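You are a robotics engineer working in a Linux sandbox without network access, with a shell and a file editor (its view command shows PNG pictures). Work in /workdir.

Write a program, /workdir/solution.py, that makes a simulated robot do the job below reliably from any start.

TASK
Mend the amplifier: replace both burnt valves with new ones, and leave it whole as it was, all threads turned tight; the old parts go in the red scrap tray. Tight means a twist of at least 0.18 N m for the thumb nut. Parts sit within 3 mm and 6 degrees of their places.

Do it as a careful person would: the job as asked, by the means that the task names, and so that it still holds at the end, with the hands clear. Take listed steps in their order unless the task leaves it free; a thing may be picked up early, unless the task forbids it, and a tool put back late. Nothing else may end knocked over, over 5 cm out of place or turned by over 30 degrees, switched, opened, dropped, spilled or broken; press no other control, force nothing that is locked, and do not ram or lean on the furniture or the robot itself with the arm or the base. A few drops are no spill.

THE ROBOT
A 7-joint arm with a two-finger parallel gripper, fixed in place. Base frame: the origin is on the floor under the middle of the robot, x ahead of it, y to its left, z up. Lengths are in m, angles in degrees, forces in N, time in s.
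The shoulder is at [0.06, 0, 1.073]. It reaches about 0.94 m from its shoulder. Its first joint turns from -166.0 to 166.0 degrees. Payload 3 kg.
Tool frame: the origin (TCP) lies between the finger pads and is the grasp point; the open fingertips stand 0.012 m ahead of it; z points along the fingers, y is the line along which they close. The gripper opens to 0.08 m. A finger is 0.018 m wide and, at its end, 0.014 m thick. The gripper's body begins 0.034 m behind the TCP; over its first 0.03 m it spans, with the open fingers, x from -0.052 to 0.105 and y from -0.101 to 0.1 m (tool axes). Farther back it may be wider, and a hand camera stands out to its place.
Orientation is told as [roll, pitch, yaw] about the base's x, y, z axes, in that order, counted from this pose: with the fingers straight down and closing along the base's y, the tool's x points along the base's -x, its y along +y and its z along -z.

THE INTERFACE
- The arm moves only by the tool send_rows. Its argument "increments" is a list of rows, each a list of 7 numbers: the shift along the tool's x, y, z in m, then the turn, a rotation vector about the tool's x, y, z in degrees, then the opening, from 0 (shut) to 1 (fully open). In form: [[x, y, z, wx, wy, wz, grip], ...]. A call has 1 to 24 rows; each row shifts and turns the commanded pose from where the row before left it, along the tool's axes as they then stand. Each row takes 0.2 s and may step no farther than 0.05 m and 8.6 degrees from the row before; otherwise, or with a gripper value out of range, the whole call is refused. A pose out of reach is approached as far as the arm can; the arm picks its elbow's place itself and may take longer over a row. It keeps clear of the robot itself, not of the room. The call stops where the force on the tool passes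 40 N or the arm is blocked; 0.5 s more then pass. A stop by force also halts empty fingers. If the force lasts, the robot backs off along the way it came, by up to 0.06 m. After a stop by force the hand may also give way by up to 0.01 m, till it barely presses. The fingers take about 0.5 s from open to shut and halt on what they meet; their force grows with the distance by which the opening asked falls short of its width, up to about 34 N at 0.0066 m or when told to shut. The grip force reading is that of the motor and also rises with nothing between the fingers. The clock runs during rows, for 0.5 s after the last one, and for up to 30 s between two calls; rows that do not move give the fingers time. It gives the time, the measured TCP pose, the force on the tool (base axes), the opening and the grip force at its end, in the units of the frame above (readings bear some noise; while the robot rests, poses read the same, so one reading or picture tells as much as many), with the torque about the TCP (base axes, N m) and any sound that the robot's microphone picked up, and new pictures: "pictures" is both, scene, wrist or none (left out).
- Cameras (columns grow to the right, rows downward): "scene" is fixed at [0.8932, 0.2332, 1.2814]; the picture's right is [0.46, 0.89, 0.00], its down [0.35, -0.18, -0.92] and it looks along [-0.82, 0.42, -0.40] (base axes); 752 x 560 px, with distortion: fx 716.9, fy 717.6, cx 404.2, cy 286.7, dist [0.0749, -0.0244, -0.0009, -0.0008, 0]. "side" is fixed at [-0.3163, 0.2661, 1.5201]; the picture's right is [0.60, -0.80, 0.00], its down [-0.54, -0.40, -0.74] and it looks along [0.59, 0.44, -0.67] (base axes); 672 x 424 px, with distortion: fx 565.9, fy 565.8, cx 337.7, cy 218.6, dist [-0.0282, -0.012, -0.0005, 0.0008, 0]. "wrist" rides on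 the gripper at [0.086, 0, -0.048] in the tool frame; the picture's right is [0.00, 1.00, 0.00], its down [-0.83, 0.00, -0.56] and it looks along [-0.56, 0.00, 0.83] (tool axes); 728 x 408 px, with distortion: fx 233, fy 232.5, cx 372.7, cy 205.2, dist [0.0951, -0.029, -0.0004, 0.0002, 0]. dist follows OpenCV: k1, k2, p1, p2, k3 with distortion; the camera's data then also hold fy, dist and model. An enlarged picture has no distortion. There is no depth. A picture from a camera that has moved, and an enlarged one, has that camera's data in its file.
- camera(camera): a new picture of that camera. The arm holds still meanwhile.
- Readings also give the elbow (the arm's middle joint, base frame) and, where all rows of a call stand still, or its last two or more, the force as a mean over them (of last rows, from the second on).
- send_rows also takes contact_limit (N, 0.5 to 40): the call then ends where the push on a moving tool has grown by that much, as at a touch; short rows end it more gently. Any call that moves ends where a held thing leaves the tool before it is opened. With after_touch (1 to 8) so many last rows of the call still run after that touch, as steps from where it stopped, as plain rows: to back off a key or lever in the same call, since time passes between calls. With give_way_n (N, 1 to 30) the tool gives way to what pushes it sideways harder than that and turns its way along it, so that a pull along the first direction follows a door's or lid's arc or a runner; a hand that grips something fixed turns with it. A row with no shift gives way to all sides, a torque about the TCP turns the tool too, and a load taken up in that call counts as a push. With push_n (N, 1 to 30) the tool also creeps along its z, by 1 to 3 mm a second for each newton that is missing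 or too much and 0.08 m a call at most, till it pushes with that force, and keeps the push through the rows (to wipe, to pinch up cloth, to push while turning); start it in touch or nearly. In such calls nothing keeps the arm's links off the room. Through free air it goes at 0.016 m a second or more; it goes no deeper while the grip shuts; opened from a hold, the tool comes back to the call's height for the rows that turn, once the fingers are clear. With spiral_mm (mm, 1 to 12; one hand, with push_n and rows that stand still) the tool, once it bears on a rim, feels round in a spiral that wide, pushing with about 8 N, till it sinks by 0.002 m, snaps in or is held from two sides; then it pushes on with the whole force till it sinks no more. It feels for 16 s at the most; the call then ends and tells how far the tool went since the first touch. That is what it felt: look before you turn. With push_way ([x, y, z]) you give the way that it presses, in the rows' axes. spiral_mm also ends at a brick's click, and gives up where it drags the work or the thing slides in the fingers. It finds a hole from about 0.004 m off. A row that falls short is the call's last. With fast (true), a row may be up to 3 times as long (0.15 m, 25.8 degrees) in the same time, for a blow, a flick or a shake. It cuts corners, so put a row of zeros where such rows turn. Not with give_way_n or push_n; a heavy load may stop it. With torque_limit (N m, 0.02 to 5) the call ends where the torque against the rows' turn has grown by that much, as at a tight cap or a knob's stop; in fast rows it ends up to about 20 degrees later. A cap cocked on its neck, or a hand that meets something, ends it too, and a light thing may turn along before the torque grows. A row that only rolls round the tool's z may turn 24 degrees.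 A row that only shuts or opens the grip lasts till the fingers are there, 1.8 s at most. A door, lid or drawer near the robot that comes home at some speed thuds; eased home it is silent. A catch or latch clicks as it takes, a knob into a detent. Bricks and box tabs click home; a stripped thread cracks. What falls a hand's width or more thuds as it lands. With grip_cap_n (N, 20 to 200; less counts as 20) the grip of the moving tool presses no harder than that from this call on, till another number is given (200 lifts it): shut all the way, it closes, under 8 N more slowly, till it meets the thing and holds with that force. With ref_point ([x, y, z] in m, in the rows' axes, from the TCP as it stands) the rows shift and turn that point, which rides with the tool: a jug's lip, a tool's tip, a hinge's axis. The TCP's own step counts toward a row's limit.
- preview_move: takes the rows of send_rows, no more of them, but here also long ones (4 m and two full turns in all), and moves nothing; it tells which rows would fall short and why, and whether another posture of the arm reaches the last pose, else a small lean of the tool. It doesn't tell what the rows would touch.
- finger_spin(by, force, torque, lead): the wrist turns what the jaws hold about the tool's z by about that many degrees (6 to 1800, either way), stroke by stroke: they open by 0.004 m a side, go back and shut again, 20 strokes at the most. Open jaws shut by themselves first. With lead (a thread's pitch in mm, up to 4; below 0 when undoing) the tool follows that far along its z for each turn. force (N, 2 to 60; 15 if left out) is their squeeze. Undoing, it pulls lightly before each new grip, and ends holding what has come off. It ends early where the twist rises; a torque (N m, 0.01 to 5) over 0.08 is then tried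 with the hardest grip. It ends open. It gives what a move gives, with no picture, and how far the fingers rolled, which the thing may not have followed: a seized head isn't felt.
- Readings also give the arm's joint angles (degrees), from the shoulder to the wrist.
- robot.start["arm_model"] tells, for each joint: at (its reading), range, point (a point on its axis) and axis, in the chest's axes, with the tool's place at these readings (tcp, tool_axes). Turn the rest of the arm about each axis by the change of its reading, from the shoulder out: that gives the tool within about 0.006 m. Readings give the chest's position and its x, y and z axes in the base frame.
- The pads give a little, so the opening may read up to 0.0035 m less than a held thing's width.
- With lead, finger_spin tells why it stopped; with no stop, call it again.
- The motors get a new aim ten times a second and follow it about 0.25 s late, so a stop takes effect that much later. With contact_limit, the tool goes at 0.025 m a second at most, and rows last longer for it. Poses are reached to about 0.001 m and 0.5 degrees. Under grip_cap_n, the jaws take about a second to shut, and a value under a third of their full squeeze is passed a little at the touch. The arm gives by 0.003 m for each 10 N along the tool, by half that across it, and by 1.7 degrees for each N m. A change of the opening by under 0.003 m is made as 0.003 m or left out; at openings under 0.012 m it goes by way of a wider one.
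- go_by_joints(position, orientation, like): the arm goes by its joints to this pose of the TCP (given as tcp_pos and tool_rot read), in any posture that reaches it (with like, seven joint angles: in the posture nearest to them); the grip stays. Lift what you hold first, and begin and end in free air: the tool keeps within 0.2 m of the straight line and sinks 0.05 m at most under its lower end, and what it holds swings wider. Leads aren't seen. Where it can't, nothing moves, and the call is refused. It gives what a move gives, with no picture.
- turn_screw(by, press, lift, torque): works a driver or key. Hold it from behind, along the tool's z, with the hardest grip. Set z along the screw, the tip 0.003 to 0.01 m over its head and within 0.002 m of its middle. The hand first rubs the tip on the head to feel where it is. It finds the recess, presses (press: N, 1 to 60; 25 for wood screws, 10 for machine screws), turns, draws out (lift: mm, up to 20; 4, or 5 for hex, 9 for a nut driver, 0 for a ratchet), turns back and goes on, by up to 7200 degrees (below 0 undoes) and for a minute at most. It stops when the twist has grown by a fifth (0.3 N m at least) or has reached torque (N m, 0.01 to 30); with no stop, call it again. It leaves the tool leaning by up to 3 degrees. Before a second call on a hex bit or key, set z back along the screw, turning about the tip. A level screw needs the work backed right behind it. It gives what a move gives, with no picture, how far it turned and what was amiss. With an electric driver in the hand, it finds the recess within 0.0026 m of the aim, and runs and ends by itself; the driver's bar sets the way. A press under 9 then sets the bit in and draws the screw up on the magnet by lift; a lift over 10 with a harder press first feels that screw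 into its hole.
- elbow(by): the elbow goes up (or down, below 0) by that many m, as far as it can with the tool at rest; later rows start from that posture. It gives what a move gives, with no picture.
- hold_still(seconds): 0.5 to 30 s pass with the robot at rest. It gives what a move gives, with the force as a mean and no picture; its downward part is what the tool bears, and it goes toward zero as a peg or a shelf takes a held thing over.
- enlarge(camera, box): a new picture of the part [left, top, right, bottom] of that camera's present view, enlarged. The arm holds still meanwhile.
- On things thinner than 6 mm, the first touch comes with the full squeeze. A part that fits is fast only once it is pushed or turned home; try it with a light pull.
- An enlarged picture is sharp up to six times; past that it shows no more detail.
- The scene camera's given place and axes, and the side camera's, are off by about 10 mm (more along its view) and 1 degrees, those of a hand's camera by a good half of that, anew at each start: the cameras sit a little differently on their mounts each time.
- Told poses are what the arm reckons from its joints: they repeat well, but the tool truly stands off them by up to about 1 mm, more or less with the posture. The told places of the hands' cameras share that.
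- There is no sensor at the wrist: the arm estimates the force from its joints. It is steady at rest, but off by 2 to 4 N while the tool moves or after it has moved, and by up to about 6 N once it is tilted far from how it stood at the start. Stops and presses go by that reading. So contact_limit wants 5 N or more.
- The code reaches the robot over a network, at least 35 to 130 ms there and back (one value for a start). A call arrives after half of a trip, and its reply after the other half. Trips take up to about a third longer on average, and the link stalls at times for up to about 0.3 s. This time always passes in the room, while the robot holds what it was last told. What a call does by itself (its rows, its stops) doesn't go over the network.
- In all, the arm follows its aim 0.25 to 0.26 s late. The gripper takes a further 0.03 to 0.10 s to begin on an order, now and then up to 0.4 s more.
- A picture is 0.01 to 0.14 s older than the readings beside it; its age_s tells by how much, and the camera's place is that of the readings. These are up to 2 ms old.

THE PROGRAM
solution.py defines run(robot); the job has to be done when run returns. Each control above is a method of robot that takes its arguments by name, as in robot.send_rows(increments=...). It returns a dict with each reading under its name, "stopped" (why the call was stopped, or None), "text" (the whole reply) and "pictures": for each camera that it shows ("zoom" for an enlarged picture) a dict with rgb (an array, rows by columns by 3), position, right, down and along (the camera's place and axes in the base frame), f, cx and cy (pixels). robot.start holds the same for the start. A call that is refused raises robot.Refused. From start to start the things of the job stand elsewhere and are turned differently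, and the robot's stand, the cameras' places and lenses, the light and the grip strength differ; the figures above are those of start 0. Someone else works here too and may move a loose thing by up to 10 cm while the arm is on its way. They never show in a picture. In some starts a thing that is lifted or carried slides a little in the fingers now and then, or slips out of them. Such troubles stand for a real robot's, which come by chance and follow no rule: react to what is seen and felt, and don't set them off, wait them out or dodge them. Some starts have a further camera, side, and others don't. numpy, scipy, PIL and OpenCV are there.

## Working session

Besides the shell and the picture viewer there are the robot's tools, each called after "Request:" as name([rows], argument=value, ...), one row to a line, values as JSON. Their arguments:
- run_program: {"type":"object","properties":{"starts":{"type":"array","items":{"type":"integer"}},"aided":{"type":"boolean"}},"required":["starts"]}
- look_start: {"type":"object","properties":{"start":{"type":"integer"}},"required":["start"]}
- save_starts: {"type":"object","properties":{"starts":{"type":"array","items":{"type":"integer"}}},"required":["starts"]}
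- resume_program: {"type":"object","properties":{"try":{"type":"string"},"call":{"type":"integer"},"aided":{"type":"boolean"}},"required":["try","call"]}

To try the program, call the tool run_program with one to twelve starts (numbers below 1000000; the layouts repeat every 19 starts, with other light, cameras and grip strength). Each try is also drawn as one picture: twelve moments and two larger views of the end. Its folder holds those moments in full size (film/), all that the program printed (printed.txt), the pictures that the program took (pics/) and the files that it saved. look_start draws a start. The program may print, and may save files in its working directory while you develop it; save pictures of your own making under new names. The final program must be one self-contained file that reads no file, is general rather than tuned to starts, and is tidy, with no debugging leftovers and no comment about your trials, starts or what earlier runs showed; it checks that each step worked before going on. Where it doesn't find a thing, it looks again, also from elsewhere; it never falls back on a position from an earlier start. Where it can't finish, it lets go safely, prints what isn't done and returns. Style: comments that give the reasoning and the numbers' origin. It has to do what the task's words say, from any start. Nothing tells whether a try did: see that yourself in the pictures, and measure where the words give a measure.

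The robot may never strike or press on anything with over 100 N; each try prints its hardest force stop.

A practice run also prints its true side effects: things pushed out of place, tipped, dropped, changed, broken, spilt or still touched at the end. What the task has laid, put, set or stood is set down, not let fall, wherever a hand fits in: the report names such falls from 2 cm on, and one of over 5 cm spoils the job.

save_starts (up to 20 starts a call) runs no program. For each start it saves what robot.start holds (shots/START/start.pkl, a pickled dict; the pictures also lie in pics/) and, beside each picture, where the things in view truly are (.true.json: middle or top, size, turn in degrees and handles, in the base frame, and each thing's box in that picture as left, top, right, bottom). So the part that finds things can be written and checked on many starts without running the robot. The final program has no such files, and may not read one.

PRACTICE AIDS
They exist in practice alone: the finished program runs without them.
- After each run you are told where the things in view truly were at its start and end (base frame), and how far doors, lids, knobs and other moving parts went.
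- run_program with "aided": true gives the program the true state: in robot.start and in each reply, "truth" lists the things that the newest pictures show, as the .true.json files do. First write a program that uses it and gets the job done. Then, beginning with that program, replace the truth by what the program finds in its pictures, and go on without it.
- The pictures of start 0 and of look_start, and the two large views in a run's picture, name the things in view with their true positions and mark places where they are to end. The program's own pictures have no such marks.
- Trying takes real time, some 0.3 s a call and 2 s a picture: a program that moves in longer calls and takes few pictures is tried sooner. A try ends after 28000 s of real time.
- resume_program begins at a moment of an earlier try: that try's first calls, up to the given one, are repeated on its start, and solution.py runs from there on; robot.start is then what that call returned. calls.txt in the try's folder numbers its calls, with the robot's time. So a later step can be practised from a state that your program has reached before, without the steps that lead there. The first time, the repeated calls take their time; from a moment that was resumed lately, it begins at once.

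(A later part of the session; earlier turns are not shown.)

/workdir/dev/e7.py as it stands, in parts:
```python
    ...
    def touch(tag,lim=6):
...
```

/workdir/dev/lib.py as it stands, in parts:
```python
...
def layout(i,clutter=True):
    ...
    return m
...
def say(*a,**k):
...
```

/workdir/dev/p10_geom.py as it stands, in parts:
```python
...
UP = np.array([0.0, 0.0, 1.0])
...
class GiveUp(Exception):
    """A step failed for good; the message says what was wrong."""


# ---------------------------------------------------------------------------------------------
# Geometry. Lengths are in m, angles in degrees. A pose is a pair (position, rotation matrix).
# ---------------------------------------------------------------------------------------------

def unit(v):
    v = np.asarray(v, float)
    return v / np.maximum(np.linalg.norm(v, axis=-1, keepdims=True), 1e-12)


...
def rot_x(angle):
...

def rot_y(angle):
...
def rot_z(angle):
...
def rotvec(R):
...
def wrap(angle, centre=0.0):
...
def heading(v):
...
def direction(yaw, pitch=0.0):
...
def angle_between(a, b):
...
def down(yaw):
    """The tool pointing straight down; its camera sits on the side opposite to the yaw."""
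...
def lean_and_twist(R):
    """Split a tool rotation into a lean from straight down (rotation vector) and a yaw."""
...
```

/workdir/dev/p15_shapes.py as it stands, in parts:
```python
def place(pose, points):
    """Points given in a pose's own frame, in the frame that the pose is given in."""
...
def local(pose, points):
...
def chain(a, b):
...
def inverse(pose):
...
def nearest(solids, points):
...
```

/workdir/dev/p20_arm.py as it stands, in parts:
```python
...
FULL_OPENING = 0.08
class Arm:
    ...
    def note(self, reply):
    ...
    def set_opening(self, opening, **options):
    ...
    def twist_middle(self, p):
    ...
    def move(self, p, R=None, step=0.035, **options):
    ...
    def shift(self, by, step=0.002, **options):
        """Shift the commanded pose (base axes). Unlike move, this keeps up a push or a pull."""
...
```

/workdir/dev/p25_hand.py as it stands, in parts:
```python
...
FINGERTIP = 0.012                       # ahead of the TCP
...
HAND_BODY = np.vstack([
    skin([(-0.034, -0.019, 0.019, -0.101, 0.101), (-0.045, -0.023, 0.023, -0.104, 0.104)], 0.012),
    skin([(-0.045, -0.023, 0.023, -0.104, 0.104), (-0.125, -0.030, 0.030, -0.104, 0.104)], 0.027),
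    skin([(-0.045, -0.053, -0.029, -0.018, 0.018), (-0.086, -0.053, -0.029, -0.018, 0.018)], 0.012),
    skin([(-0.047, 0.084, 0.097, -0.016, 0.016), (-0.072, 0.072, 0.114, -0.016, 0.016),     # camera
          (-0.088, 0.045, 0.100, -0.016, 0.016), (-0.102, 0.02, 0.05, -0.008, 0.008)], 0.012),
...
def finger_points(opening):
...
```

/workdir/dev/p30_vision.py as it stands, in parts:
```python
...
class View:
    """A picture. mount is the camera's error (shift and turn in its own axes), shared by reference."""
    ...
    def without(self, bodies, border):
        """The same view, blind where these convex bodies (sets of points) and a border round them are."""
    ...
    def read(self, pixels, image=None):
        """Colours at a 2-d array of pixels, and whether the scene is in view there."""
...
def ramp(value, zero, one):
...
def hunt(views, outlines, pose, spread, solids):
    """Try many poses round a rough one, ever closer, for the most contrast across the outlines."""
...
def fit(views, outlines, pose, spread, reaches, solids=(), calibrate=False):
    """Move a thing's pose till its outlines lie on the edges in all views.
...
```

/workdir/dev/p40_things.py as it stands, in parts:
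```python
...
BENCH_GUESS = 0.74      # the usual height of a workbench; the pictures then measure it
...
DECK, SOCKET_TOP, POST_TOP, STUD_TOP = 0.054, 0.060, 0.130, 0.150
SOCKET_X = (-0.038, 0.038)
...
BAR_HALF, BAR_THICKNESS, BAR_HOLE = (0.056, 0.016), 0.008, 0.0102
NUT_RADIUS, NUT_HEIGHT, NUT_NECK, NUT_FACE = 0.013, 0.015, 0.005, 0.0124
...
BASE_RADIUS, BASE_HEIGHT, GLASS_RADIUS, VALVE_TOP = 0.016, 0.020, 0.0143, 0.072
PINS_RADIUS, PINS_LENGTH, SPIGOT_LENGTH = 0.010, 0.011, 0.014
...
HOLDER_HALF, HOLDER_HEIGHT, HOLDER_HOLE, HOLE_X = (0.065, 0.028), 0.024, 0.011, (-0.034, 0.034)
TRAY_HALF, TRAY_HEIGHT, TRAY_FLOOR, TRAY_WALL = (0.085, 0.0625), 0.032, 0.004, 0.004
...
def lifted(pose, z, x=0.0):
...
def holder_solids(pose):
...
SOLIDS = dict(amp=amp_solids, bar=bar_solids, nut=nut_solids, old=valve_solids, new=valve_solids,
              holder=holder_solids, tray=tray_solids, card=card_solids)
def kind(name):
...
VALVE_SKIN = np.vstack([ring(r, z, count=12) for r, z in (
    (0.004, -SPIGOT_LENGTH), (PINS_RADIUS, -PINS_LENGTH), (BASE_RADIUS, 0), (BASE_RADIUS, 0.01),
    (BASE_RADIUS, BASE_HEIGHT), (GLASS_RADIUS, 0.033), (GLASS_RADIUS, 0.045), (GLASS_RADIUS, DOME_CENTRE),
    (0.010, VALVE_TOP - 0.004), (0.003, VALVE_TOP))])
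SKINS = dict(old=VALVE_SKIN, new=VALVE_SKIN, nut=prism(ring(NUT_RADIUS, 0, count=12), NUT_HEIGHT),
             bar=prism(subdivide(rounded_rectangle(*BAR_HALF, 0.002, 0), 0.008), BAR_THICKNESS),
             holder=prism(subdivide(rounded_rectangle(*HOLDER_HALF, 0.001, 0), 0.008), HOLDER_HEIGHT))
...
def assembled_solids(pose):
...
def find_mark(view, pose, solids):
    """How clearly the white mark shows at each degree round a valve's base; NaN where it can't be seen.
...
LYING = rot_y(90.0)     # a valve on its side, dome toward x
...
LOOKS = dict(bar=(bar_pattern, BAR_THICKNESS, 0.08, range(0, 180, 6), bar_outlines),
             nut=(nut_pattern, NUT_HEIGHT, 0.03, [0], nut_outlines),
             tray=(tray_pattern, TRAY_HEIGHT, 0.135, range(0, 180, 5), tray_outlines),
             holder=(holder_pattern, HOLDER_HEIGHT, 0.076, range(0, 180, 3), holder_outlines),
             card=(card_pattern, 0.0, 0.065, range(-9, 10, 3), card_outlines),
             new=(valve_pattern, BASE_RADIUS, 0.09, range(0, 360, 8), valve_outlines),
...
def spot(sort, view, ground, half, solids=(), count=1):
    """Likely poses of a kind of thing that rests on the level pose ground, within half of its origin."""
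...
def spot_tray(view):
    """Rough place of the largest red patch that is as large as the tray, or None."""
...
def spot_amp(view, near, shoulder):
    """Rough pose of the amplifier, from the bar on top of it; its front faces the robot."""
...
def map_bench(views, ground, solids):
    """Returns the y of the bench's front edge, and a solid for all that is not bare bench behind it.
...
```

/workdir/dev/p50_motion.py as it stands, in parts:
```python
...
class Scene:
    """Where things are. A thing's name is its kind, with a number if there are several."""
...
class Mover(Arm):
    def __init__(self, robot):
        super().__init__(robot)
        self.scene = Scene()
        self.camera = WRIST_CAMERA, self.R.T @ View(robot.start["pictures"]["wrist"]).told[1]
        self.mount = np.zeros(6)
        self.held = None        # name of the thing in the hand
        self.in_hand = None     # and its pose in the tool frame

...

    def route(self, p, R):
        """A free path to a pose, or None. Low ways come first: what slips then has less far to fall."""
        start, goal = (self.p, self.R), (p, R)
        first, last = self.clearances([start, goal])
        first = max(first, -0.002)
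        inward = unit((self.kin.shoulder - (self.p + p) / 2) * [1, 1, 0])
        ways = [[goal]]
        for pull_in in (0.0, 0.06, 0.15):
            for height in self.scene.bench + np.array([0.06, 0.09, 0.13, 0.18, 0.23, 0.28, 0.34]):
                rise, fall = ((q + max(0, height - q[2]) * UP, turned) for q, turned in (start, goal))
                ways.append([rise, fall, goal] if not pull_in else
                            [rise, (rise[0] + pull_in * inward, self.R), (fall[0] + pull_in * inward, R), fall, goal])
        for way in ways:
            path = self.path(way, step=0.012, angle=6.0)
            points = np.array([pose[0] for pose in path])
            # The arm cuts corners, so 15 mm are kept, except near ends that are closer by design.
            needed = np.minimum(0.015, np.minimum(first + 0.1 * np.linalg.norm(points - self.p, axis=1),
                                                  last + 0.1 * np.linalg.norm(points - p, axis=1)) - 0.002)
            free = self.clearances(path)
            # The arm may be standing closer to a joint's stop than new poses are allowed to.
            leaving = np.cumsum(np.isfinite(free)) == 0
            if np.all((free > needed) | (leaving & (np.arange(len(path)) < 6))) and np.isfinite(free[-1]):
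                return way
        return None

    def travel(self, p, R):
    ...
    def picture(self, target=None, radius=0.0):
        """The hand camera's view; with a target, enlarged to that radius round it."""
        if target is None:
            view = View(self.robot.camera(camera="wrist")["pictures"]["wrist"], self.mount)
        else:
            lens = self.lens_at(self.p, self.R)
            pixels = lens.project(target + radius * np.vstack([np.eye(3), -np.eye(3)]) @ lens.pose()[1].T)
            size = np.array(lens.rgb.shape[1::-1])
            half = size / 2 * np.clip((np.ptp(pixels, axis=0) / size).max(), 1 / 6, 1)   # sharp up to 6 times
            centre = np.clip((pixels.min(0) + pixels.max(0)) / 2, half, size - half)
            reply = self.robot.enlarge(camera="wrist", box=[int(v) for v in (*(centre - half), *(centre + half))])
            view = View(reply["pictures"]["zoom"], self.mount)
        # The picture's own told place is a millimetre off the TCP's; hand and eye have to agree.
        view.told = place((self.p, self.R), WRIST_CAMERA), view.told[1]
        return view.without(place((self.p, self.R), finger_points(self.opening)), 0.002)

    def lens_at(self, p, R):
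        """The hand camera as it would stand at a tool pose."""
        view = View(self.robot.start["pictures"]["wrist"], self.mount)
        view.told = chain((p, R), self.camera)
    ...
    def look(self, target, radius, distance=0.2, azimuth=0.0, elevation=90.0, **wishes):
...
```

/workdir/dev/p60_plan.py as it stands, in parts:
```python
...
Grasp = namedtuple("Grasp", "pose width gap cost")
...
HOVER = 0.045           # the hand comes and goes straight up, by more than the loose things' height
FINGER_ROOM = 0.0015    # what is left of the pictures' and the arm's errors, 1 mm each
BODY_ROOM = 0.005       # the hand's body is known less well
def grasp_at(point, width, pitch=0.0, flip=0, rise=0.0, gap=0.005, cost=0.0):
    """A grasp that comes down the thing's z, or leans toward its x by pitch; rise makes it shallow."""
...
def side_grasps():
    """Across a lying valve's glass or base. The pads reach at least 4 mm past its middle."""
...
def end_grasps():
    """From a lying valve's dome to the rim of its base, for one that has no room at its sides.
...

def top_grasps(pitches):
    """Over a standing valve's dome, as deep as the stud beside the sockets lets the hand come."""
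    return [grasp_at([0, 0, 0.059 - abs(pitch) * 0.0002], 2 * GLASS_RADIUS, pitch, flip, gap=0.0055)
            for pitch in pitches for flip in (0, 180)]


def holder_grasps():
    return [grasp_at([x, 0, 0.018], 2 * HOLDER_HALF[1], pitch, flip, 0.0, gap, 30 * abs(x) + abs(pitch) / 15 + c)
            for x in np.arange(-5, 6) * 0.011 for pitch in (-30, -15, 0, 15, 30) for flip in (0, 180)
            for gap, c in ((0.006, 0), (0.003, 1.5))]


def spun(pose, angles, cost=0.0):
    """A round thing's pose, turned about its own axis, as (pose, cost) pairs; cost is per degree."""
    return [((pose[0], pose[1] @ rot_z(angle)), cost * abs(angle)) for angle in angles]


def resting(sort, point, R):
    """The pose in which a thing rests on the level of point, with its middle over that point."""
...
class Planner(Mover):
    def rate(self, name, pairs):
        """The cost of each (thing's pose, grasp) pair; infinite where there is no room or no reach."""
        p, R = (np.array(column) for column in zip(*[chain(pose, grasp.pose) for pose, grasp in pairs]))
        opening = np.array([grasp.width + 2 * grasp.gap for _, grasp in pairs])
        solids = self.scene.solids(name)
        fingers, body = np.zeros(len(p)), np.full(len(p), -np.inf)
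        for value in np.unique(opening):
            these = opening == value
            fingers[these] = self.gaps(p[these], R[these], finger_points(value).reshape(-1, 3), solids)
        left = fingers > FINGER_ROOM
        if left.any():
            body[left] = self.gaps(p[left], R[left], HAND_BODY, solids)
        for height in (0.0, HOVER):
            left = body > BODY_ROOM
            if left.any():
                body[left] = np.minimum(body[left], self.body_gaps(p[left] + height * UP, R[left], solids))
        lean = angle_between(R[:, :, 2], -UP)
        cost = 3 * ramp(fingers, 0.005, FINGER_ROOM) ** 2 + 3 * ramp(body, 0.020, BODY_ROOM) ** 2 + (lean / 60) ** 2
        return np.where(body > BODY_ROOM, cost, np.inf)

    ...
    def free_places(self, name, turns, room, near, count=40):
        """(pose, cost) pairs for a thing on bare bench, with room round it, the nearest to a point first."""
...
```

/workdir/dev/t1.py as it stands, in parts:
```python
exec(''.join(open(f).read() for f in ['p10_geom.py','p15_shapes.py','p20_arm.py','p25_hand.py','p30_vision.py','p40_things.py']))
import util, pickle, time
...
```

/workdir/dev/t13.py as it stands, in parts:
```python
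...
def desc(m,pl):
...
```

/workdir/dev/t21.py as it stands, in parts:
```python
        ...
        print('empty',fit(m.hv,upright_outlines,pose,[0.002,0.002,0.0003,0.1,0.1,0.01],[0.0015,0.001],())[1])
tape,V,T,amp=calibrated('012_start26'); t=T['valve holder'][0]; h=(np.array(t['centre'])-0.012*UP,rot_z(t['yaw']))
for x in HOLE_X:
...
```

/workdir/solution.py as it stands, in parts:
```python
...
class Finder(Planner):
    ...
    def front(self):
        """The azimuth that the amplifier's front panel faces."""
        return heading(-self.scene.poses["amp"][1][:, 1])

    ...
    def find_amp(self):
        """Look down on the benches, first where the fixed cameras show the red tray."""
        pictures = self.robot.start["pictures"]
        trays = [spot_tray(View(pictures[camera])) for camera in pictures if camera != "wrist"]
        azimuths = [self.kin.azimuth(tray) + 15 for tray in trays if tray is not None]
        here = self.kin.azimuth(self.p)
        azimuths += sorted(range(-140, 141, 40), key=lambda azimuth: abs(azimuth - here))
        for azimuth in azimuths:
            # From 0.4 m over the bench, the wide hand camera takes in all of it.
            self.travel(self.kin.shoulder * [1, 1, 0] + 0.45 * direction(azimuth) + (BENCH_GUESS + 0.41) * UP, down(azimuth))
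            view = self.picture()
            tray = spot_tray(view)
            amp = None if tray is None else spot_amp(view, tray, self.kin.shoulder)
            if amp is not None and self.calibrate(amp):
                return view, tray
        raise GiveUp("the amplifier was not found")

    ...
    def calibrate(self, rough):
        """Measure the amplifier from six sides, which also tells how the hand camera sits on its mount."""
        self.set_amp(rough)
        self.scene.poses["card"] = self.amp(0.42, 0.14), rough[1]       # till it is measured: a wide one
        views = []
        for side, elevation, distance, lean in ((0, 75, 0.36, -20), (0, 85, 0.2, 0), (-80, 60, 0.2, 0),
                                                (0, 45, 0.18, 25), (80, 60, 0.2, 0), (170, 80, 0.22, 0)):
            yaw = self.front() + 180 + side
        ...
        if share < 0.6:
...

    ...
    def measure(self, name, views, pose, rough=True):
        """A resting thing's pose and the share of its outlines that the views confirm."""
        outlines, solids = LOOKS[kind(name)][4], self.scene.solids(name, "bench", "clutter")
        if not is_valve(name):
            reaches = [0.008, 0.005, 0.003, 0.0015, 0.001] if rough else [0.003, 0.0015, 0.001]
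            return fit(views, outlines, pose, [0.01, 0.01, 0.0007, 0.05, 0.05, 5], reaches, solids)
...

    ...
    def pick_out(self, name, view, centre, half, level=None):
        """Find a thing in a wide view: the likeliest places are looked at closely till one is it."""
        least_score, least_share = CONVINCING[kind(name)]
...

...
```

View /workdir/pics/a.png

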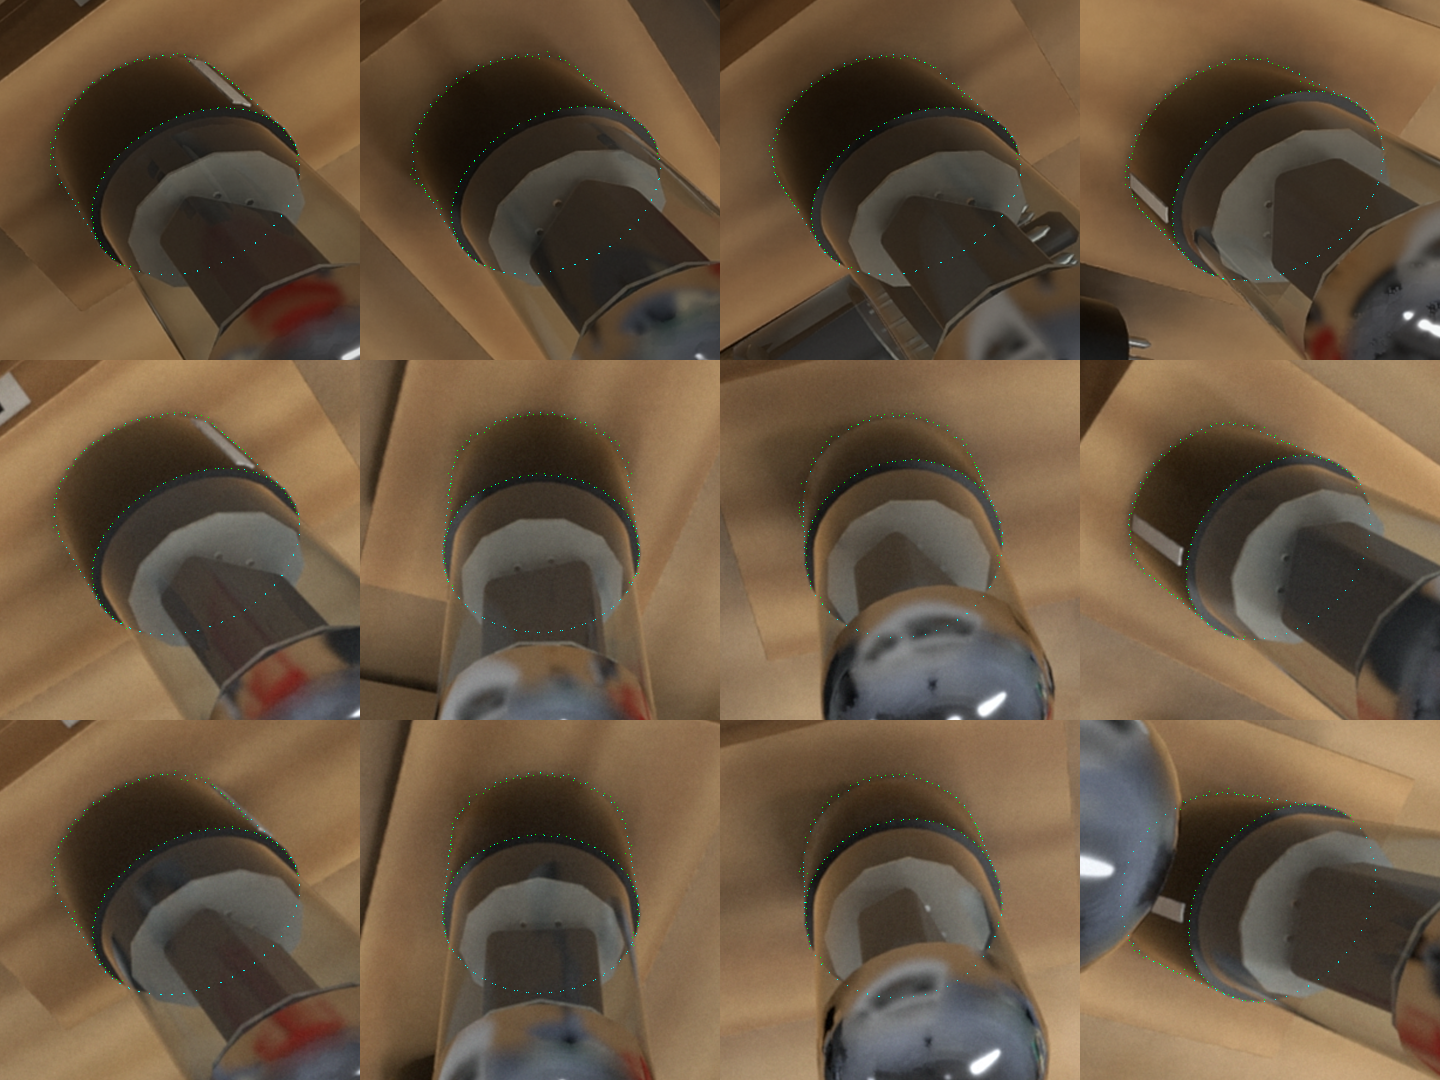

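```bash
cd /workdir/dev; python3 - <<'E'
s=open('p10_geom.py').read()
s=s.replace('''    """A step failed for good; the message says what was wrong."""
''','''    """A step failed for good; the message says what was wrong."""


class Mishap(Exception):
    """A step failed in a way that a fresh look at the named thing and another try may mend."""

    def __init__(self, name, message):
        super().__init__(f"{name}: {message}")
        self.name = name
''')
open('p10_geom.py','w').write(s)

s=open('p50_motion.py').read()
old=s[s.index("        inward = unit("):s.index("        for way in ways:")]
new='''        ways = [[goal]]
        for detour in (False, True):
            for height in self.scene.bench + np.array([0.06, 0.09, 0.13, 0.18, 0.23, 0.28, 0.34]):
                rise, fall = ((q + max(0, height - q[2]) * UP, turned) for q, turned in (start, goal))
                ways.append([rise, *map(self.at_ease, (rise, fall) if detour else ()), fall, goal])
'''
s=s.replace(old,new)
s=s.replace('''    def route(self, p, R):''','''    def at_ease(self, pose):
        """The nearest pose that points straight down at 0.47 to 0.62 m, where no joint is near a stop."""
        out = (pose[0] - self.kin.shoulder) * [1, 1, 0]
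        return pose[0] - out + unit(out) * np.clip(np.linalg.norm(out), 0.47, 0.62), down(lean_and_twist(pose[1])[1])

    def route(self, p, R):''')
s=s.replace('''        return view.without(place((self.p, self.R), finger_points(self.opening)), 0.002)
''','''        return view.without(place((self.p, self.R), finger_points(self.opening)), 0.002)

    def held_pose(self):
        return chain((self.p, self.R), self.in_hand)
''')
open('p50_motion.py','w').write(s)

s=open('p60_plan.py').read()
old=s[s.index("def top_grasps"):s.index("def spun(")]
new='''def top_grasps(pitches):
    """Over a standing valve's dome, as deep as the stud beside the sockets lets the hand come."""
    return [grasp_at([0, 0, 0.058 - abs(pitch) * 0.0002], 2 * GLASS_RADIUS, pitch, flip, gap=0.0055)
            for pitch in pitches for flip in (0, 180)]


def holder_grasps():
    return [grasp_at([x, 0, z], 2 * HOLDER_HALF[1], pitch, flip, 0.0, gap, 30 * abs(x) + abs(pitch) / 15 + a + b)
            for x in np.arange(-5, 6) * 0.011 for pitch in (-30, -15, 0, 15, 30) for flip in (0, 180)
            for z, a in ((0.019, 0), (0.024, 1)) for gap, b in ((0.006, 0), (0.003, 1.5))]


# The fingertips end about 2 mm above the underside of these two, so that they can be set down flat.
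BAR_GRASPS = [grasp_at([0, 0, 0.0138], 2 * BAR_HALF[1], flip=flip, gap=0.008) for flip in (0, 180)]
NUT_GRASPS = [grasp_at([0, 0, 0.0148], 2 * NUT_RADIUS, gap=0.009)]


'''
s=s.replace(old,new)
s=s.replace('''        cost = 3 * ramp(fingers, 0.005, FINGER_ROOM) ** 2 + 3 * ramp(body, 0.020, BODY_ROOM) ** 2 + (lean / 60) ** 2
''','''        # finger_spin and every later turn are better off with the wrist away from its end stops.
        twist = [abs(wrap(lean_and_twist(turned)[1] - self.twist_middle(point))) for point, turned in zip(p, R)]
        cost = (3 * ramp(fingers, 0.005, FINGER_ROOM) ** 2 + 3 * ramp(body, 0.020, BODY_ROOM) ** 2
                + (lean / 60) ** 2 + (np.array(twist) / 200) ** 2)
''')
open('p60_plan.py','w').write(s)
E
cat > p70_find.py <<'E'


# ---------------------------------------------------------------------------------------------
# Finding the things on the bench, and finding them again.
# ---------------------------------------------------------------------------------------------

NEW, OLD = ("new 0", "new 1"), ("old 0", "old 1")
# The least pattern score and outline share that are taken for the thing itself.
CONVINCING = dict(bar=(0.4, 0.45), nut=(0.3, 0.45), tray=(0.45, 0.5), holder=(0.8, 0.45), card=(0.5, 0.15),
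                  new=(0.4, 0.45), old=(0.3, 0.4))
RADIUS = dict(tray=0.125, holder=0.085, bar=0.07, nut=0.03, new=0.06, old=0.06)     # that a picture needs


def is_valve(name):
    return kind(name) in ("new", "old")


def standing(pose):
    return pose[1][2, 2] > 0.7


def middle(name, pose):
    return place(pose, [0, 0, 0.029 if is_valve(name) else 0.008])


class Finder(Planner):
    def amp(self, x=0.0, y=0.0, z=0.0):
        return place(self.scene.poses["amp"], [x, y, z])

    def front(self):
        """The azimuth that the amplifier's front panel faces."""
        return heading(-self.scene.poses["amp"][1][:, 1])

    def ground(self, point, height=0.0):
        return np.append(point[:2], self.scene.bench + height), self.scene.poses["amp"][1]

    def socket(self, k):
        """A valve's pose in a socket: its mark faces the red arrow in front."""
        return self.amp(SOCKET_X[k], 0, SOCKET_TOP), rot_z(self.front())

    def holes(self):
        return [lifted(self.scene.poses["holder"], HOLDER_HEIGHT, x) for x in HOLE_X]

    def find_amp(self):
        """Look down on the benches, first where the fixed cameras show the red tray."""
        pictures = self.robot.start["pictures"]
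        trays = [spot_tray(View(pictures[camera])) for camera in pictures if camera != "wrist"]
        azimuths = [self.kin.azimuth(tray) + 15 for tray in trays if tray is not None]
        here = self.kin.azimuth(self.p)
        azimuths += sorted(range(-140, 141, 40), key=lambda azimuth: abs(azimuth - here))
        for azimuth in azimuths:
            # From 0.4 m over the bench, the wide hand camera takes in all of it.
            self.travel(self.kin.shoulder * [1, 1, 0] + 0.45 * direction(azimuth) + (BENCH_GUESS + 0.41) * UP, down(azimuth))
            view = self.picture()
            tray = spot_tray(view)
            amp = None if tray is None else spot_amp(view, tray, self.kin.shoulder)
            if amp is not None and self.calibrate(amp):
                return view, tray
        raise GiveUp("the amplifier was not found")

    def set_amp(self, amp):
        self.scene.bench = amp[0][2]
        self.scene.poses.update(amp=amp, bar=lifted(amp, POST_TOP), nut=lifted(amp, POST_TOP + BAR_THICKNESS))
        self.scene.poses.update({name: self.socket(k) for k, name in enumerate(OLD)})

    def calibrate(self, rough):
        """Measure the amplifier from six sides, which also tells how the hand camera sits on its mount."""
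        self.set_amp(rough)
        self.scene.poses["card"] = self.amp(0.42, 0.14), rough[1]       # till it is measured: a wide one
        views = []
        for side, elevation, distance, lean in ((0, 75, 0.36, -20), (0, 85, 0.2, 0), (-80, 60, 0.2, 0),
                                                (0, 45, 0.18, 25), (80, 60, 0.2, 0), (170, 80, 0.22, 0)):
            yaw = self.front() + 180 + side
            views.append(self.look(self.amp(0, -0.005, 0.10), 0.075, distance, yaw + 180, elevation,
                                   yaw=yaw, lean=lean * np.cross(-UP, direction(yaw))))
        amp, share = fit(views, whole_amp_outlines, rough, [0.02, 0.02, 0.02, 0.03, 0.03, 5],
                         [0.014, 0.01, 0.006, 0.003, 0.002, 0.0015, 0.001], assembled_solids(rough), calibrate=True)
        say('calibrate', amp[0], heading(amp[1][:, 0]), share, self.mount)
        if share < 0.6:
            self.mount[:] = 0
            self.scene = Scene()
            return False
        self.set_amp((amp[0], rot_z(heading(amp[1][:, 0]))))
        return True

    def measure(self, name, views, pose, rough=True):
        """A resting thing's pose and the share of its outlines that the views confirm.

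        A rough pose may be 15 mm and 20 degrees off, any other 3 mm and 3 degrees.
        """
        outlines, solids = LOOKS[kind(name)][4], self.scene.solids(name, "bench", "clutter")
        if self.held:
            solids += SOLIDS[kind(self.held)](self.held_pose())
        if not is_valve(name):
            reaches = [0.008, 0.005, 0.003, 0.0015, 0.001] if rough else [0.003, 0.0015, 0.001]
            return fit(views, outlines, pose, [0.01, 0.01, 0.0004, 0.05, 0.05, 0.01 if name == "nut" else 5], reaches, solids)
        if standing(pose):
            pose = hunt(views, upright_outlines, pose, [0.003, 0.003, 0, 0, 0, 0], solids) if rough else pose
            return fit(views, upright_outlines, pose, [0.002, 0.002, 0.0003, 0.1, 0.1, 0.01], [0.0015, 0.001], solids)
        if "holder" in self.scene.poses:        # its shaded side and its holes would pass for the black base
            views = [view.without([place(self.scene.poses["holder"], SKINS["holder"])], 0.0005) for view in views]
        if not rough:
            return fit(views, outlines, pose, [0.001, 0.001, 0.0002, 0.1, 0.1, 1], [0.002, 0.0015, 0.001], solids)
        level, found = np.append(middle(name, pose)[:2], place(pose, VALVE_SKIN)[:, 2].min()), []
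        # On its base and its thinner glass a valve dips by 2 degrees; with its pins on the holder, by 11.
        for dip, doubt in ((2, 0.0), (11, 0.08)):
            pose = resting("new", level, rot_z(heading(pose[1][:, 2])) @ rot_y(90 + dip))
            pose = hunt(views, outlines, pose, [0.006, 0.006, 0, 0, 0, 10], solids)
            pose, share = fit(views, outlines, pose, [0.002, 0.002, 0.0004, 0.3, 0.3, 3], [0.002, 0.0015, 0.001], solids)
            found.append((pose, share - doubt))
        return max(found, key=lambda pair: pair[1])

    def close_views(self, name, pose):
        if is_valve(name) and not standing(pose):
            pins = heading(-pose[1][:, 2])
            sides = [(pins, 88), (pins - 50, 60), (pins + 50, 60)]
        else:
            sides = [(self.front(), 55 if is_valve(name) else 80), (self.front() + 45, 55)]
        radius = RADIUS[kind(name)]
        return [self.look(middle(name, pose), radius, 0.12 + radius, *side) for side in sides]

    def examine(self, name, pose, views=None):
        """Look closely at a place. If the thing is there, the scene takes its measured pose."""
        self.scene.poses[name] = pose
        pose, share = self.measure(name, views or self.close_views(name, pose), pose)
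        del self.scene.poses[name]
        say('examine', name, share, middle(name, pose), heading(pose[1][:, 2 if is_valve(name) and not standing(pose) else 0]))
        if share > CONVINCING[kind(name)][1]:
            self.scene.poses[name] = pose
        return name in self.scene.poses

    def confirm(self, name):
        """One picture from where the hand is: is the thing still in its place? If so, that is trimmed."""
        pose = self.scene.poses[name]
        now, share = self.measure(name, [self.picture(middle(name, pose), RADIUS[kind(name)])], pose, rough=False)
        say('confirm', name, share, 1000 * (middle(name, now) - middle(name, pose)), rotvec(now[1] @ pose[1].T)[2])
        if share > 0.3:
            self.scene.poses[name] = now
        return share > 0.3

    def pick_out(self, name, view, centre, half, height=0.0):
        """Find a thing in a wide view: the likeliest places are looked at closely till one is it."""
        self.scene.poses.pop(name, None)
        solids = self.scene.solids("bench", "clutter")
        for score, pose in spot(kind(name), view, self.ground(centre, height), half, solids, count=3):
            say('spot', name, score, middle(name, pose))
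            if score > CONVINCING[kind(name)][0] and self.examine(name, pose, [view] if name in ("tray", "card") else None):
                return True
        return False

    def wide_view(self, centre, side=0.0):
        return self.look(self.ground(centre)[0], 0.19, 0.33, self.front() + side, 80)

    def find(self, name, near):
        """Search round a place, then all over the bench, then once more from another side."""
        self.scene.poses.pop(name, None)
        if kind(name) == "new" and "holder" in self.scene.poses and self.find_standing([name]):
            return
        for side in (0, 120):
            for centre in (near, self.amp(0.29, -0.01), self.amp(0.0, -0.12), self.amp(0.0, 0.08)):
                view = self.wide_view(centre, side)
                heights = [0.0] if name in ("tray", "holder", "card") else [0.0, DECK]
                if any(self.pick_out(name, view, centre, 0.15, height) for height in heights):
                    return
        raise GiveUp(f"{name} was not found")

    def find_standing(self, names):
        """See whether new valves that are not yet found stand in the holder."""
        views = self.close_views("holder", self.scene.poses["holder"])
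        for hole in self.free_holes():
            missing = [name for name in names if name not in self.scene.poses]
            if missing:
                self.examine(missing[0], hole, views)
        return all(name in self.scene.poses for name in names)

    def free_holes(self):
        return [hole for hole in self.holes()
                if all(np.linalg.norm(pose[0] - hole[0]) > 0.012 for name, pose in self.scene.poses.items() if is_valve(name))]

    def survey(self):
        overview, tray = self.find_amp()
        right = self.wide_view(self.amp(0.29, -0.01))
        wide_card = self.scene.poses["card"]
        if not self.pick_out("card", right, self.amp(0.29, 0.16), (0.2, 0.05)):
            self.scene.poses["card"] = wide_card
        for name, centre, half in (("tray", tray, 0.06), ("holder", self.amp(0.29, 0.03), 0.12)):
            if not self.pick_out(name, right, centre, half):
                self.find(name, centre)
        self.find_standing(NEW)
        front = self.wide_view(self.amp(0.0, -0.12))
        for name in NEW:
            if not (name in self.scene.poses or self.pick_out(name, right, self.amp(0.29, 0.03), 0.13)
                    or self.pick_out(name, front, self.amp(0, -0.12), (0.2, 0.08))):
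                self.find(name, self.scene.poses["holder"][0])
        self.scene.edge, clutter = map_bench([overview, right, front], self.scene.poses["amp"], self.scene.solids("bench"))
        self.scene.clutter = [clutter]

    def locate_mark(self, name):
        """Go round a standing valve till its mark shows; its pose is then turned to face that way."""
        pose = self.scene.poses[name]
        unseen, tried = np.ones(360, bool), []
        for _ in range(5):
            # Next comes the side with the most that is still unseen, and that was not tried yet.
            gain = ndimage.uniform_filter1d(unseen.astype(float), 110, mode="wrap")
            azimuths = np.arange(360) + heading(pose[1][:, 0])
            gain -= 0.001 * np.abs(wrap(azimuths - self.front())) + sum(np.abs(wrap(azimuths - a)) < 25 for a in tried)
            tried.append(azimuths[np.argmax(gain)])
            view = self.look(place(pose, [0, 0, 0.014]), 0.035, 0.15, tried[-1], 48)
            now, share = self.measure(name, [view], pose)
            clear = find_mark(view, now, self.scene.solids(name, "bench", "clutter"))
            say('mark', share, np.nanmax(clear), np.nanargmax(clear), int(np.isfinite(clear).sum()), now[0])
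            if share < 0.35:
                raise Mishap(name, "it does not stand where it did")
            unseen &= np.isnan(clear)
            if np.any(clear > 0.2):
                self.scene.poses[name] = now[0], now[1] @ rot_z(np.nanargmax(clear))
                return True
        return False
E
cat > p80_handle.py <<'E'


# ---------------------------------------------------------------------------------------------
# Taking and putting.
# ---------------------------------------------------------------------------------------------

TOUCH = 6.0             # N; the force reading is off by up to 4 N while the arm moves
GRIP = 40.0             # N; above what the jaws have, but under a cap they shut gently
GIVE = 0.0003           # m for each N, by the data sheet
STILL = np.zeros(6)


class Handler(Finder):
    grasp = None

    def send(self, steps, **options):
        stopped = super().send(steps, **options)
        if self.held and abs(self.opening - self.grasp.width) > 0.006:
            raise Mishap(self.held, "it slipped in the fingers")
        return stopped

    def lower(self, p, R, beyond=0.0):
        """Go straight down to a pose, feeling for a touch. Returns how far above it the hand ended."""
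        self.move(p - beyond * UP, R, step=0.004, contact_limit=TOUCH)
        say('lower', 1000 * (self.p - p))
        return self.p[2] - p[2]

    def press(self, force, steps=(STILL,) * 3, **options):
        """Push straight down with a force, through these rows."""
        return self.send(steps, push_n=force, push_way=[float(v) for v in self.R.T @ -UP], **options)

    def rise(self, by=HOVER):
        self.move(self.p + by * UP, step=0.012)

    def grip(self, plan):
        """Go to a thing, look at it once more from just above, and shut the jaws on it."""
        name, grasp = plan.name, plan.grasp
        tool = chain(plan.start, grasp.pose)
        say('PLAN', name, plan.cost, grasp.pose[0], grasp.pose[1][:, 2], grasp.width, 'goal', middle(name, plan.goal))
        self.asked_opening = grasp.width + 2 * grasp.gap
        self.travel(tool[0] + HOVER * UP, tool[1])
        before = self.scene.poses[name]
        if not self.confirm(name):
            raise Mishap(name, "it is not where it was")
        p, R = chain(self.scene.poses[name], chain(inverse(before), tool))
        self.move(p + 0.028 * UP, R)
        if self.lower(p, R) > 0.003:
            raise Mishap(name, "a finger met something on its way down")
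        self.set_opening(0.0, grip_cap_n=GRIP)
        # The pads give, so the opening reads up to 3.5 mm short.
        if not -0.004 < self.opening - grasp.width < 0.003:
            raise Mishap(name, "the jaws did not shut to its width")
        self.held, self.grasp, self.in_hand = name, grasp, inverse(grasp.pose)
        del self.scene.poses[name]

    def take(self, plan):
        self.grip(plan)
        self.rise()

    def carry(self, goals, onto=None):
        """Bring the held thing over the best of its goals; returns the tool's pose for that goal.

        goals is a function, for they change if the thing that they lie on has been moved.
        """
        for _ in range(3):
            pairs = goals()
            costs = self.rate(self.held, [(pose, self.grasp) for pose, _ in pairs]) + [cost for _, cost in pairs]
            if not np.isfinite(costs).any():
                raise Mishap(self.held, "there is no room where it should go")
            p, R = chain(pairs[np.argmin(costs)][0], self.grasp.pose)
            self.travel(p + HOVER * UP, R)
            self.picture(middle(self.held, self.held_pose()), 0.06)
            if onto is None:
                return p, R
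            before = self.scene.poses[onto]
            if self.confirm(onto):
                return p, R
            self.find(onto, before[0])
        raise GiveUp(f"{onto} does not stay in its place")

    def release(self):
        self.scene.poses[self.held] = self.held_pose()
        self.held = None
        self.set_opening(self.grasp.width + 2 * self.grasp.gap)
        self.rise()

    def put(self, goals, onto=None):
        p, R = self.carry(goals, onto)
        self.move(p + 0.02 * UP, R)
        self.lower(p, R, beyond=0.008)
        self.release()

    def feel_in(self, p, R, rim, spiral):
        """Lower a part into its place; if it lands on a rim, this high up, feel round for the way in."""
        self.move(p + (rim + 0.012) * UP, R)
        if self.lower(p, R, beyond=0.002) > rim / 2:
            self.press(8, spiral_mm=spiral)
            say('spiral', 1000 * (self.p - p))
        return self.p[2] - p[2]

    def let_go(self):
        """Set down whatever is still in the jaws where it is, and back off."""
        name, self.held = self.held, None
        if name:
            self.scene.poses[name] = self.held_pose()
            if self.opening > 0.005:
                self.lower(np.append(self.p[:2], self.scene.bench + FINGERTIP), self.R)
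        self.set_opening(min(FULL_OPENING, self.opening + 0.01))
        self.rise()
E
cat > p85_job.py <<'E'


# ---------------------------------------------------------------------------------------------
# The job.
# ---------------------------------------------------------------------------------------------

PITCH = 0.8             # mm, of the M5 stud
TIGHT = 0.30            # N m; well over the 0.18 asked for


class Job(Handler):
    def persist(self, step, *arguments):
        """Run a step; after a mishap, find the thing again and start the step afresh."""
        for _ in range(6):
            try:
                return step(*arguments)
            except Mishap as mishap:
                print(mishap)
                say('MISHAP', mishap)
                self.let_go()
                last = self.scene.poses[mishap.name]
                if not self.examine(mishap.name, last):
                    self.find(mishap.name, last[0])
        raise GiveUp("one step went wrong six times")

    def choose(self, name, grasps, starts, goals):
        plan = self.plan(name, grasps, starts, goals)
        if plan is None:
            raise GiveUp(f"there is no room to move {name}")
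        return plan

    def parking(self, name):
        yaws = range(0, 360, 30)
        return self.free_places(name, [(rot_z(self.front() + yaw), 0) for yaw in yaws], 0.02,
                                self.amp(-0.10 if name == "bar" else -0.03, -0.13), 60)

    def take_nut_off(self):
        goals = self.parking("nut")
        self.grip(self.choose("nut", NUT_GRASPS, spun(self.scene.poses["nut"], range(0, 360, 15)), goals))
        self.held = None
        for _ in range(8):
            reply = self.note(self.robot.finger_spin(by=-1800, force=20, torque=1.0, lead=-PITCH))
            if self.opening < 2 * NUT_RADIUS + 0.002:
                break
        self.held = "nut"
        self.set_opening(0.0)
        self.rise()
        self.put(lambda: goals)

    def take_bar_off(self):
        goals = self.parking("bar")
        self.take(self.choose("bar", BAR_GRASPS, [(self.scene.poses["bar"], 0)], goals))
        self.put(lambda: goals)

    def tray_places(self, name):
        """A valve comes out upright, so its base is set on the tray's floor with its dome still raised."""
        tray, places = self.scene.poses["tray"], []
        solids = self.scene.solids(name, "bench")
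        for x, y in ((-0.04, 0), (0.04, 0), (0, -0.025), (0, 0.025), (-0.02, -0.02), (0.02, 0.02), (0, 0)):
            for yaw in range(0, 360, 45):
                flat = resting("old", place(tray, [x, y, TRAY_FLOOR]), tray[1] @ rot_z(yaw) @ LYING)
                room = nearest(solids, place(flat, VALVE_SKIN) + 0.012 * UP).min()
                for raised in (0, 15, 30) if room > 0.005 else ():
                    R = flat[1] @ rot_y(-raised)
                    p = np.append(flat[0][:2], resting("old", place(tray, [0, 0, TRAY_FLOOR]), R)[0][2])
                    places.append(((p, R), raised / 8 + 2 * (x == y == 0) - 50 * room))
        return places

    def scrap(self, name):
        pose = self.scene.poses[name]
        self.take(self.choose(name, top_grasps(range(-40, 41, 10)), spun(pose, range(0, 360, 15)), self.tray_places(name)))
        self.put(lambda: self.tray_places(name), "tray")

    def hole_places(self):
        return [pair for hole in self.free_holes() for pair in spun(hole, range(0, 360, 15))]

    def plan_upright(self, name):
        grasps = [grasp for grasp in side_grasps() if grasp.pose[1][2, 2] < -0.1]
        return self.plan(name, grasps, spun(self.scene.poses[name], range(-24, 25, 6), 0.1), self.hole_places())

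    def open_places(self, name):
        """Where a valve lies so that the hand can take it by its sides, leaning over its dome."""
        turns = [(rot_z(self.front() + yaw) @ rot_y(92), 0) for yaw in range(-60, 61, 30)]
        places = self.free_places(name, turns, 0.012, self.amp(0.08, -0.13))
        after = self.rate(name, [(pose, grasp_at([0, 0, 0.049], 2 * GLASS_RADIUS, 70, 180, 0.005)) for pose, _ in places])
        return [(pose, cost + more) for (pose, cost), more in zip(places, after) if np.isfinite(more)]

    def plan_clearing(self, name):
        pose, goals = self.scene.poses[name], self.open_places(name)
        return cheapest([self.plan(name, side_grasps(), spun(pose, range(-24, 25, 6), 0.1), goals),
                         self.plan(name, end_grasps(), spun(pose, range(-48, 49, 8), 0.02), goals)])

    def stand_one_up(self, names):
        """Get one of these new valves to stand in the holder, and tell which."""
        cleared = []
        for _ in range(6):
            for name in names:
                if standing(self.scene.poses[name]):
                    return name
            upright = cheapest([self.plan_upright(name) for name in names])
            clearing = None
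            if upright is None or upright.cost > 6:
                clearing = cheapest([self.plan_clearing(name) for name in names if name not in cleared])
            if upright and (clearing is None or upright.cost < clearing.cost + 4):
                self.take(upright)
                self.feel_in(*self.carry(self.hole_places, "holder"), SPIGOT_LENGTH, 8)
                self.release()
            elif clearing:
                self.take(clearing)
                self.put(lambda: [(clearing.goal, 0)])
                cleared.append(clearing.name)
                if not self.examine(clearing.name, clearing.goal):
                    self.find(clearing.name, clearing.goal[0])
            else:
                self.move_holder_aside(names)
        raise GiveUp("no new valve could be stood in the holder")

    def plan_holder(self, goals):
        pose = self.scene.poses["holder"]
        # At the end of its reach the hand has to lean; the jaws then tip the light block a little.
        tipped = [(chain(pose, (0.018 * (UP - rot_x(a) @ UP), rot_x(a))), abs(a) / 3) for a in (0, -8, 8)]
        return self.choose("holder", holder_grasps(), tipped, goals)

    def move_holder_aside(self, names):
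        holder = self.scene.poses.pop("holder")
        wanted = cheapest([self.plan_clearing(name) for name in names])
        self.scene.poses["holder"] = holder
        if wanted is None:
            raise GiveUp("no new valve lies where the hand can take it")
        hand = place(chain(wanted.start, wanted.grasp.pose), np.vstack([HAND_BODY, *finger_points(FULL_OPENING)]))
        turns = [(holder[1] @ rot_z(yaw), abs(yaw) / 30) for yaw in (0, -15, 15, 90)]
        goals = [(pose, cost) for pose, cost in self.free_places("holder", turns, 0.006, holder[0], 400)
                 if nearest(holder_solids(pose), hand).min() > 0.008][:60]
        plan = self.plan_holder(goals)
        self.take(plan)
        self.put(lambda: [(plan.goal, 0)])
        if not self.examine("holder", plan.goal):
            self.find("holder", plan.goal[0])

    def plug_in(self, k):
        name = self.stand_one_up([name for name in NEW if name not in self.seated])
        if not self.locate_mark(name):
            raise GiveUp("the white mark was not found")
        goal = self.socket(k)
        # The hand camera sits along the tool's x; it should have the mark in view.
        grasps = [Grasp(chain((np.zeros(3), rot_z(yaw)), grasp.pose), grasp.width, grasp.gap, 0.0)
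                  for grasp in top_grasps(range(-30, 31, 10))[::2] for yaw in range(0, 360, 15)]
        grasps = [grasp._replace(cost=3 * ramp(abs(heading(grasp.pose[1][:, 0])), 45, 75) + angle_between(grasp.pose[1][:, 2], -UP) / 10)
                  for grasp in grasps]
        self.take(self.choose(name, grasps, [(self.scene.poses[name], 0)], [(goal, 0)]))
        p, R = self.carry(lambda: [(goal, 0)])
        self.feel_in(p, R, SPIGOT_LENGTH, 4)
        for force in (10, 20, 30):
            self.press(force, [STILL] * 6)
            say('press', force, 1000 * (self.p - p), self.force)
        self.shift(30 * GIVE * UP)
        say('relaxed', 1000 * (self.p - p), self.force)
        self.release()
        self.scene.poses[name] = goal
        self.seated.append(name)
        self.examine(name, goal)
        self.scene.poses[name] = goal

    def put_bar_on(self):
        goals = spun(lifted(self.scene.poses["amp"], POST_TOP), (0, 180))
        self.examine("bar", self.scene.poses["bar"])
        self.take(self.choose("bar", BAR_GRASPS, [(self.scene.poses["bar"], 0)], goals))
        self.feel_in(*self.carry(lambda: goals), STUD_TOP - POST_TOP, 4)
        self.release()

    def put_nut_on(self):
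        goals = spun(lifted(self.scene.poses["amp"], POST_TOP + BAR_THICKNESS), range(0, 360, 15))
        self.examine("nut", self.scene.poses["nut"])
        self.take(self.choose("nut", NUT_GRASPS, spun(self.scene.poses["nut"], range(0, 360, 15)), goals))
        p, R = self.carry(lambda: goals)
        self.feel_in(p, R, 0.018, 4)
        self.held = None
        for _ in range(6):
            reply = self.note(self.robot.finger_spin(by=1800, force=20, torque=TIGHT, lead=PITCH))
            say('spin', 1000 * (self.p - p))
            if reply["stopped"]:
                break
        self.asked_opening = 0.044
        self.set_opening(0.044)
        self.rise()

    def mend(self):
        self.seated = []
        self.survey()
        self.persist(self.take_nut_off)
        self.persist(self.take_bar_off)
        for name in OLD:
            self.persist(self.scrap, name)
        self.look(self.scene.poses["tray"][0], 0.11, 0.22, self.front(), 88)
        for k in range(2):
            self.persist(self.plug_in, k)
        self.persist(self.put_bar_on)
        self.persist(self.put_nut_on)
        self.look(self.amp(0, 0, 0.1), 0.075, 0.2, self.front(), 45)


def cheapest(plans):
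    return min((plan for plan in plans if plan), key=lambda plan: plan.cost, default=None)
E
cat > main.py <<'E'


def run(robot):
    Job(robot).mend()
E
cat > t22.py <<'E'
from t13 import *
for i in map(int,sys.argv[1:]):
    m=layout(i); m.__class__=Job; P=m.scene.poses; m.set_amp(P['amp']); t=time.time()
    def show(pl):
        print('  ',pl.name,desc(m,pl),'to',np.round(local(P['amp'],middle(pl.name,pl.goal)),3),'axis z %.2f'%pl.goal[1][2,2],'lean at goal %d'%angle_between(chain(pl.goal,pl.grasp.pose)[1][:,2],-UP),'%.1f s'%(time.time()-t),flush=True); P[pl.name]=pl.goal
    print(i)
    show(m.choose("nut", NUT_GRASPS, spun(P["nut"], range(0, 360, 15)), m.parking('nut')))
    show(m.choose("bar", BAR_GRASPS, [(P["bar"], 0)], m.parking('bar')))
    for name in OLD: show(m.choose(name, top_grasps(range(-40, 41, 10)), spun(P[name], range(0, 360, 15)), m.tray_places(name)))
E
python3 t22.py 16 4 6
```

```text
16
   nut c1.3 pitch 0 flip 0 s 14 gap 9.0 roll 0 to [-0.03  -0.13   0.008] axis z 1.00 lean at goal 0 0.2 s
   bar c4.6 pitch 0 flip 1 s 13 gap 8.0 roll 0 to [ 0.09  -0.129  0.008] axis z 1.00 lean at goal 0 0.5 s
   old 0 c3.7 pitch 30 flip 1 s 52 gap 5.5 roll 0 to [ 0.317 -0.114  0.033] axis z 0.50 lean at goal 29 1.4 s
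   old 1 c4.4 pitch 20 flip 0 s 54 gap 5.5 roll 0 to [ 0.257 -0.128  0.033] axis z 0.50 lean at goal 39 2.1 s
4
   nut c1.7 pitch 0 flip 0 s 14 gap 9.0 roll 0 to [-0.03  -0.175  0.008] axis z 1.00 lean at goal 0 0.2 s
   bar c4.7 pitch 0 flip 1 s 13 gap 8.0 roll 0 to [ 0.09  -0.129  0.008] axis z 1.00 lean at goal 0 0.5 s
   old 0 c2.7 pitch 40 flip 0 s 50 gap 5.5 roll 0 to [ 0.297 -0.111  0.027] axis z 0.26 lean at goal 34 1.5 s
   old 1 c3.8 pitch 20 flip 0 s 54 gap 5.5 roll 0 to [ 0.218 -0.122  0.033] axis z 0.50 lean at goal 39 2.2 s
6
   nut c1.4 pitch 0 flip 0 s 14 gap 9.0 roll 0 to [-0.03  -0.13   0.008] axis z 1.00 lean at goal 0 0.2 s
   bar c4.5 pitch 0 flip 1 s 13 gap 8.0 roll 0 to [ 0.09  -0.129  0.008] axis z 1.00 lean at goal 0 0.4 s
   old 0 c4.1 pitch 20 flip 0 s 54 gap 5.5 roll 0 to [ 0.336 -0.117  0.033] axis z 0.50 lean at goal 40 1.3 s
   old 1 c4.0 pitch 20 flip 0 s 54 gap 5.5 roll 0 to [ 0.256 -0.12   0.033] axis z 0.50 lean at goal 40 1.9 s
```

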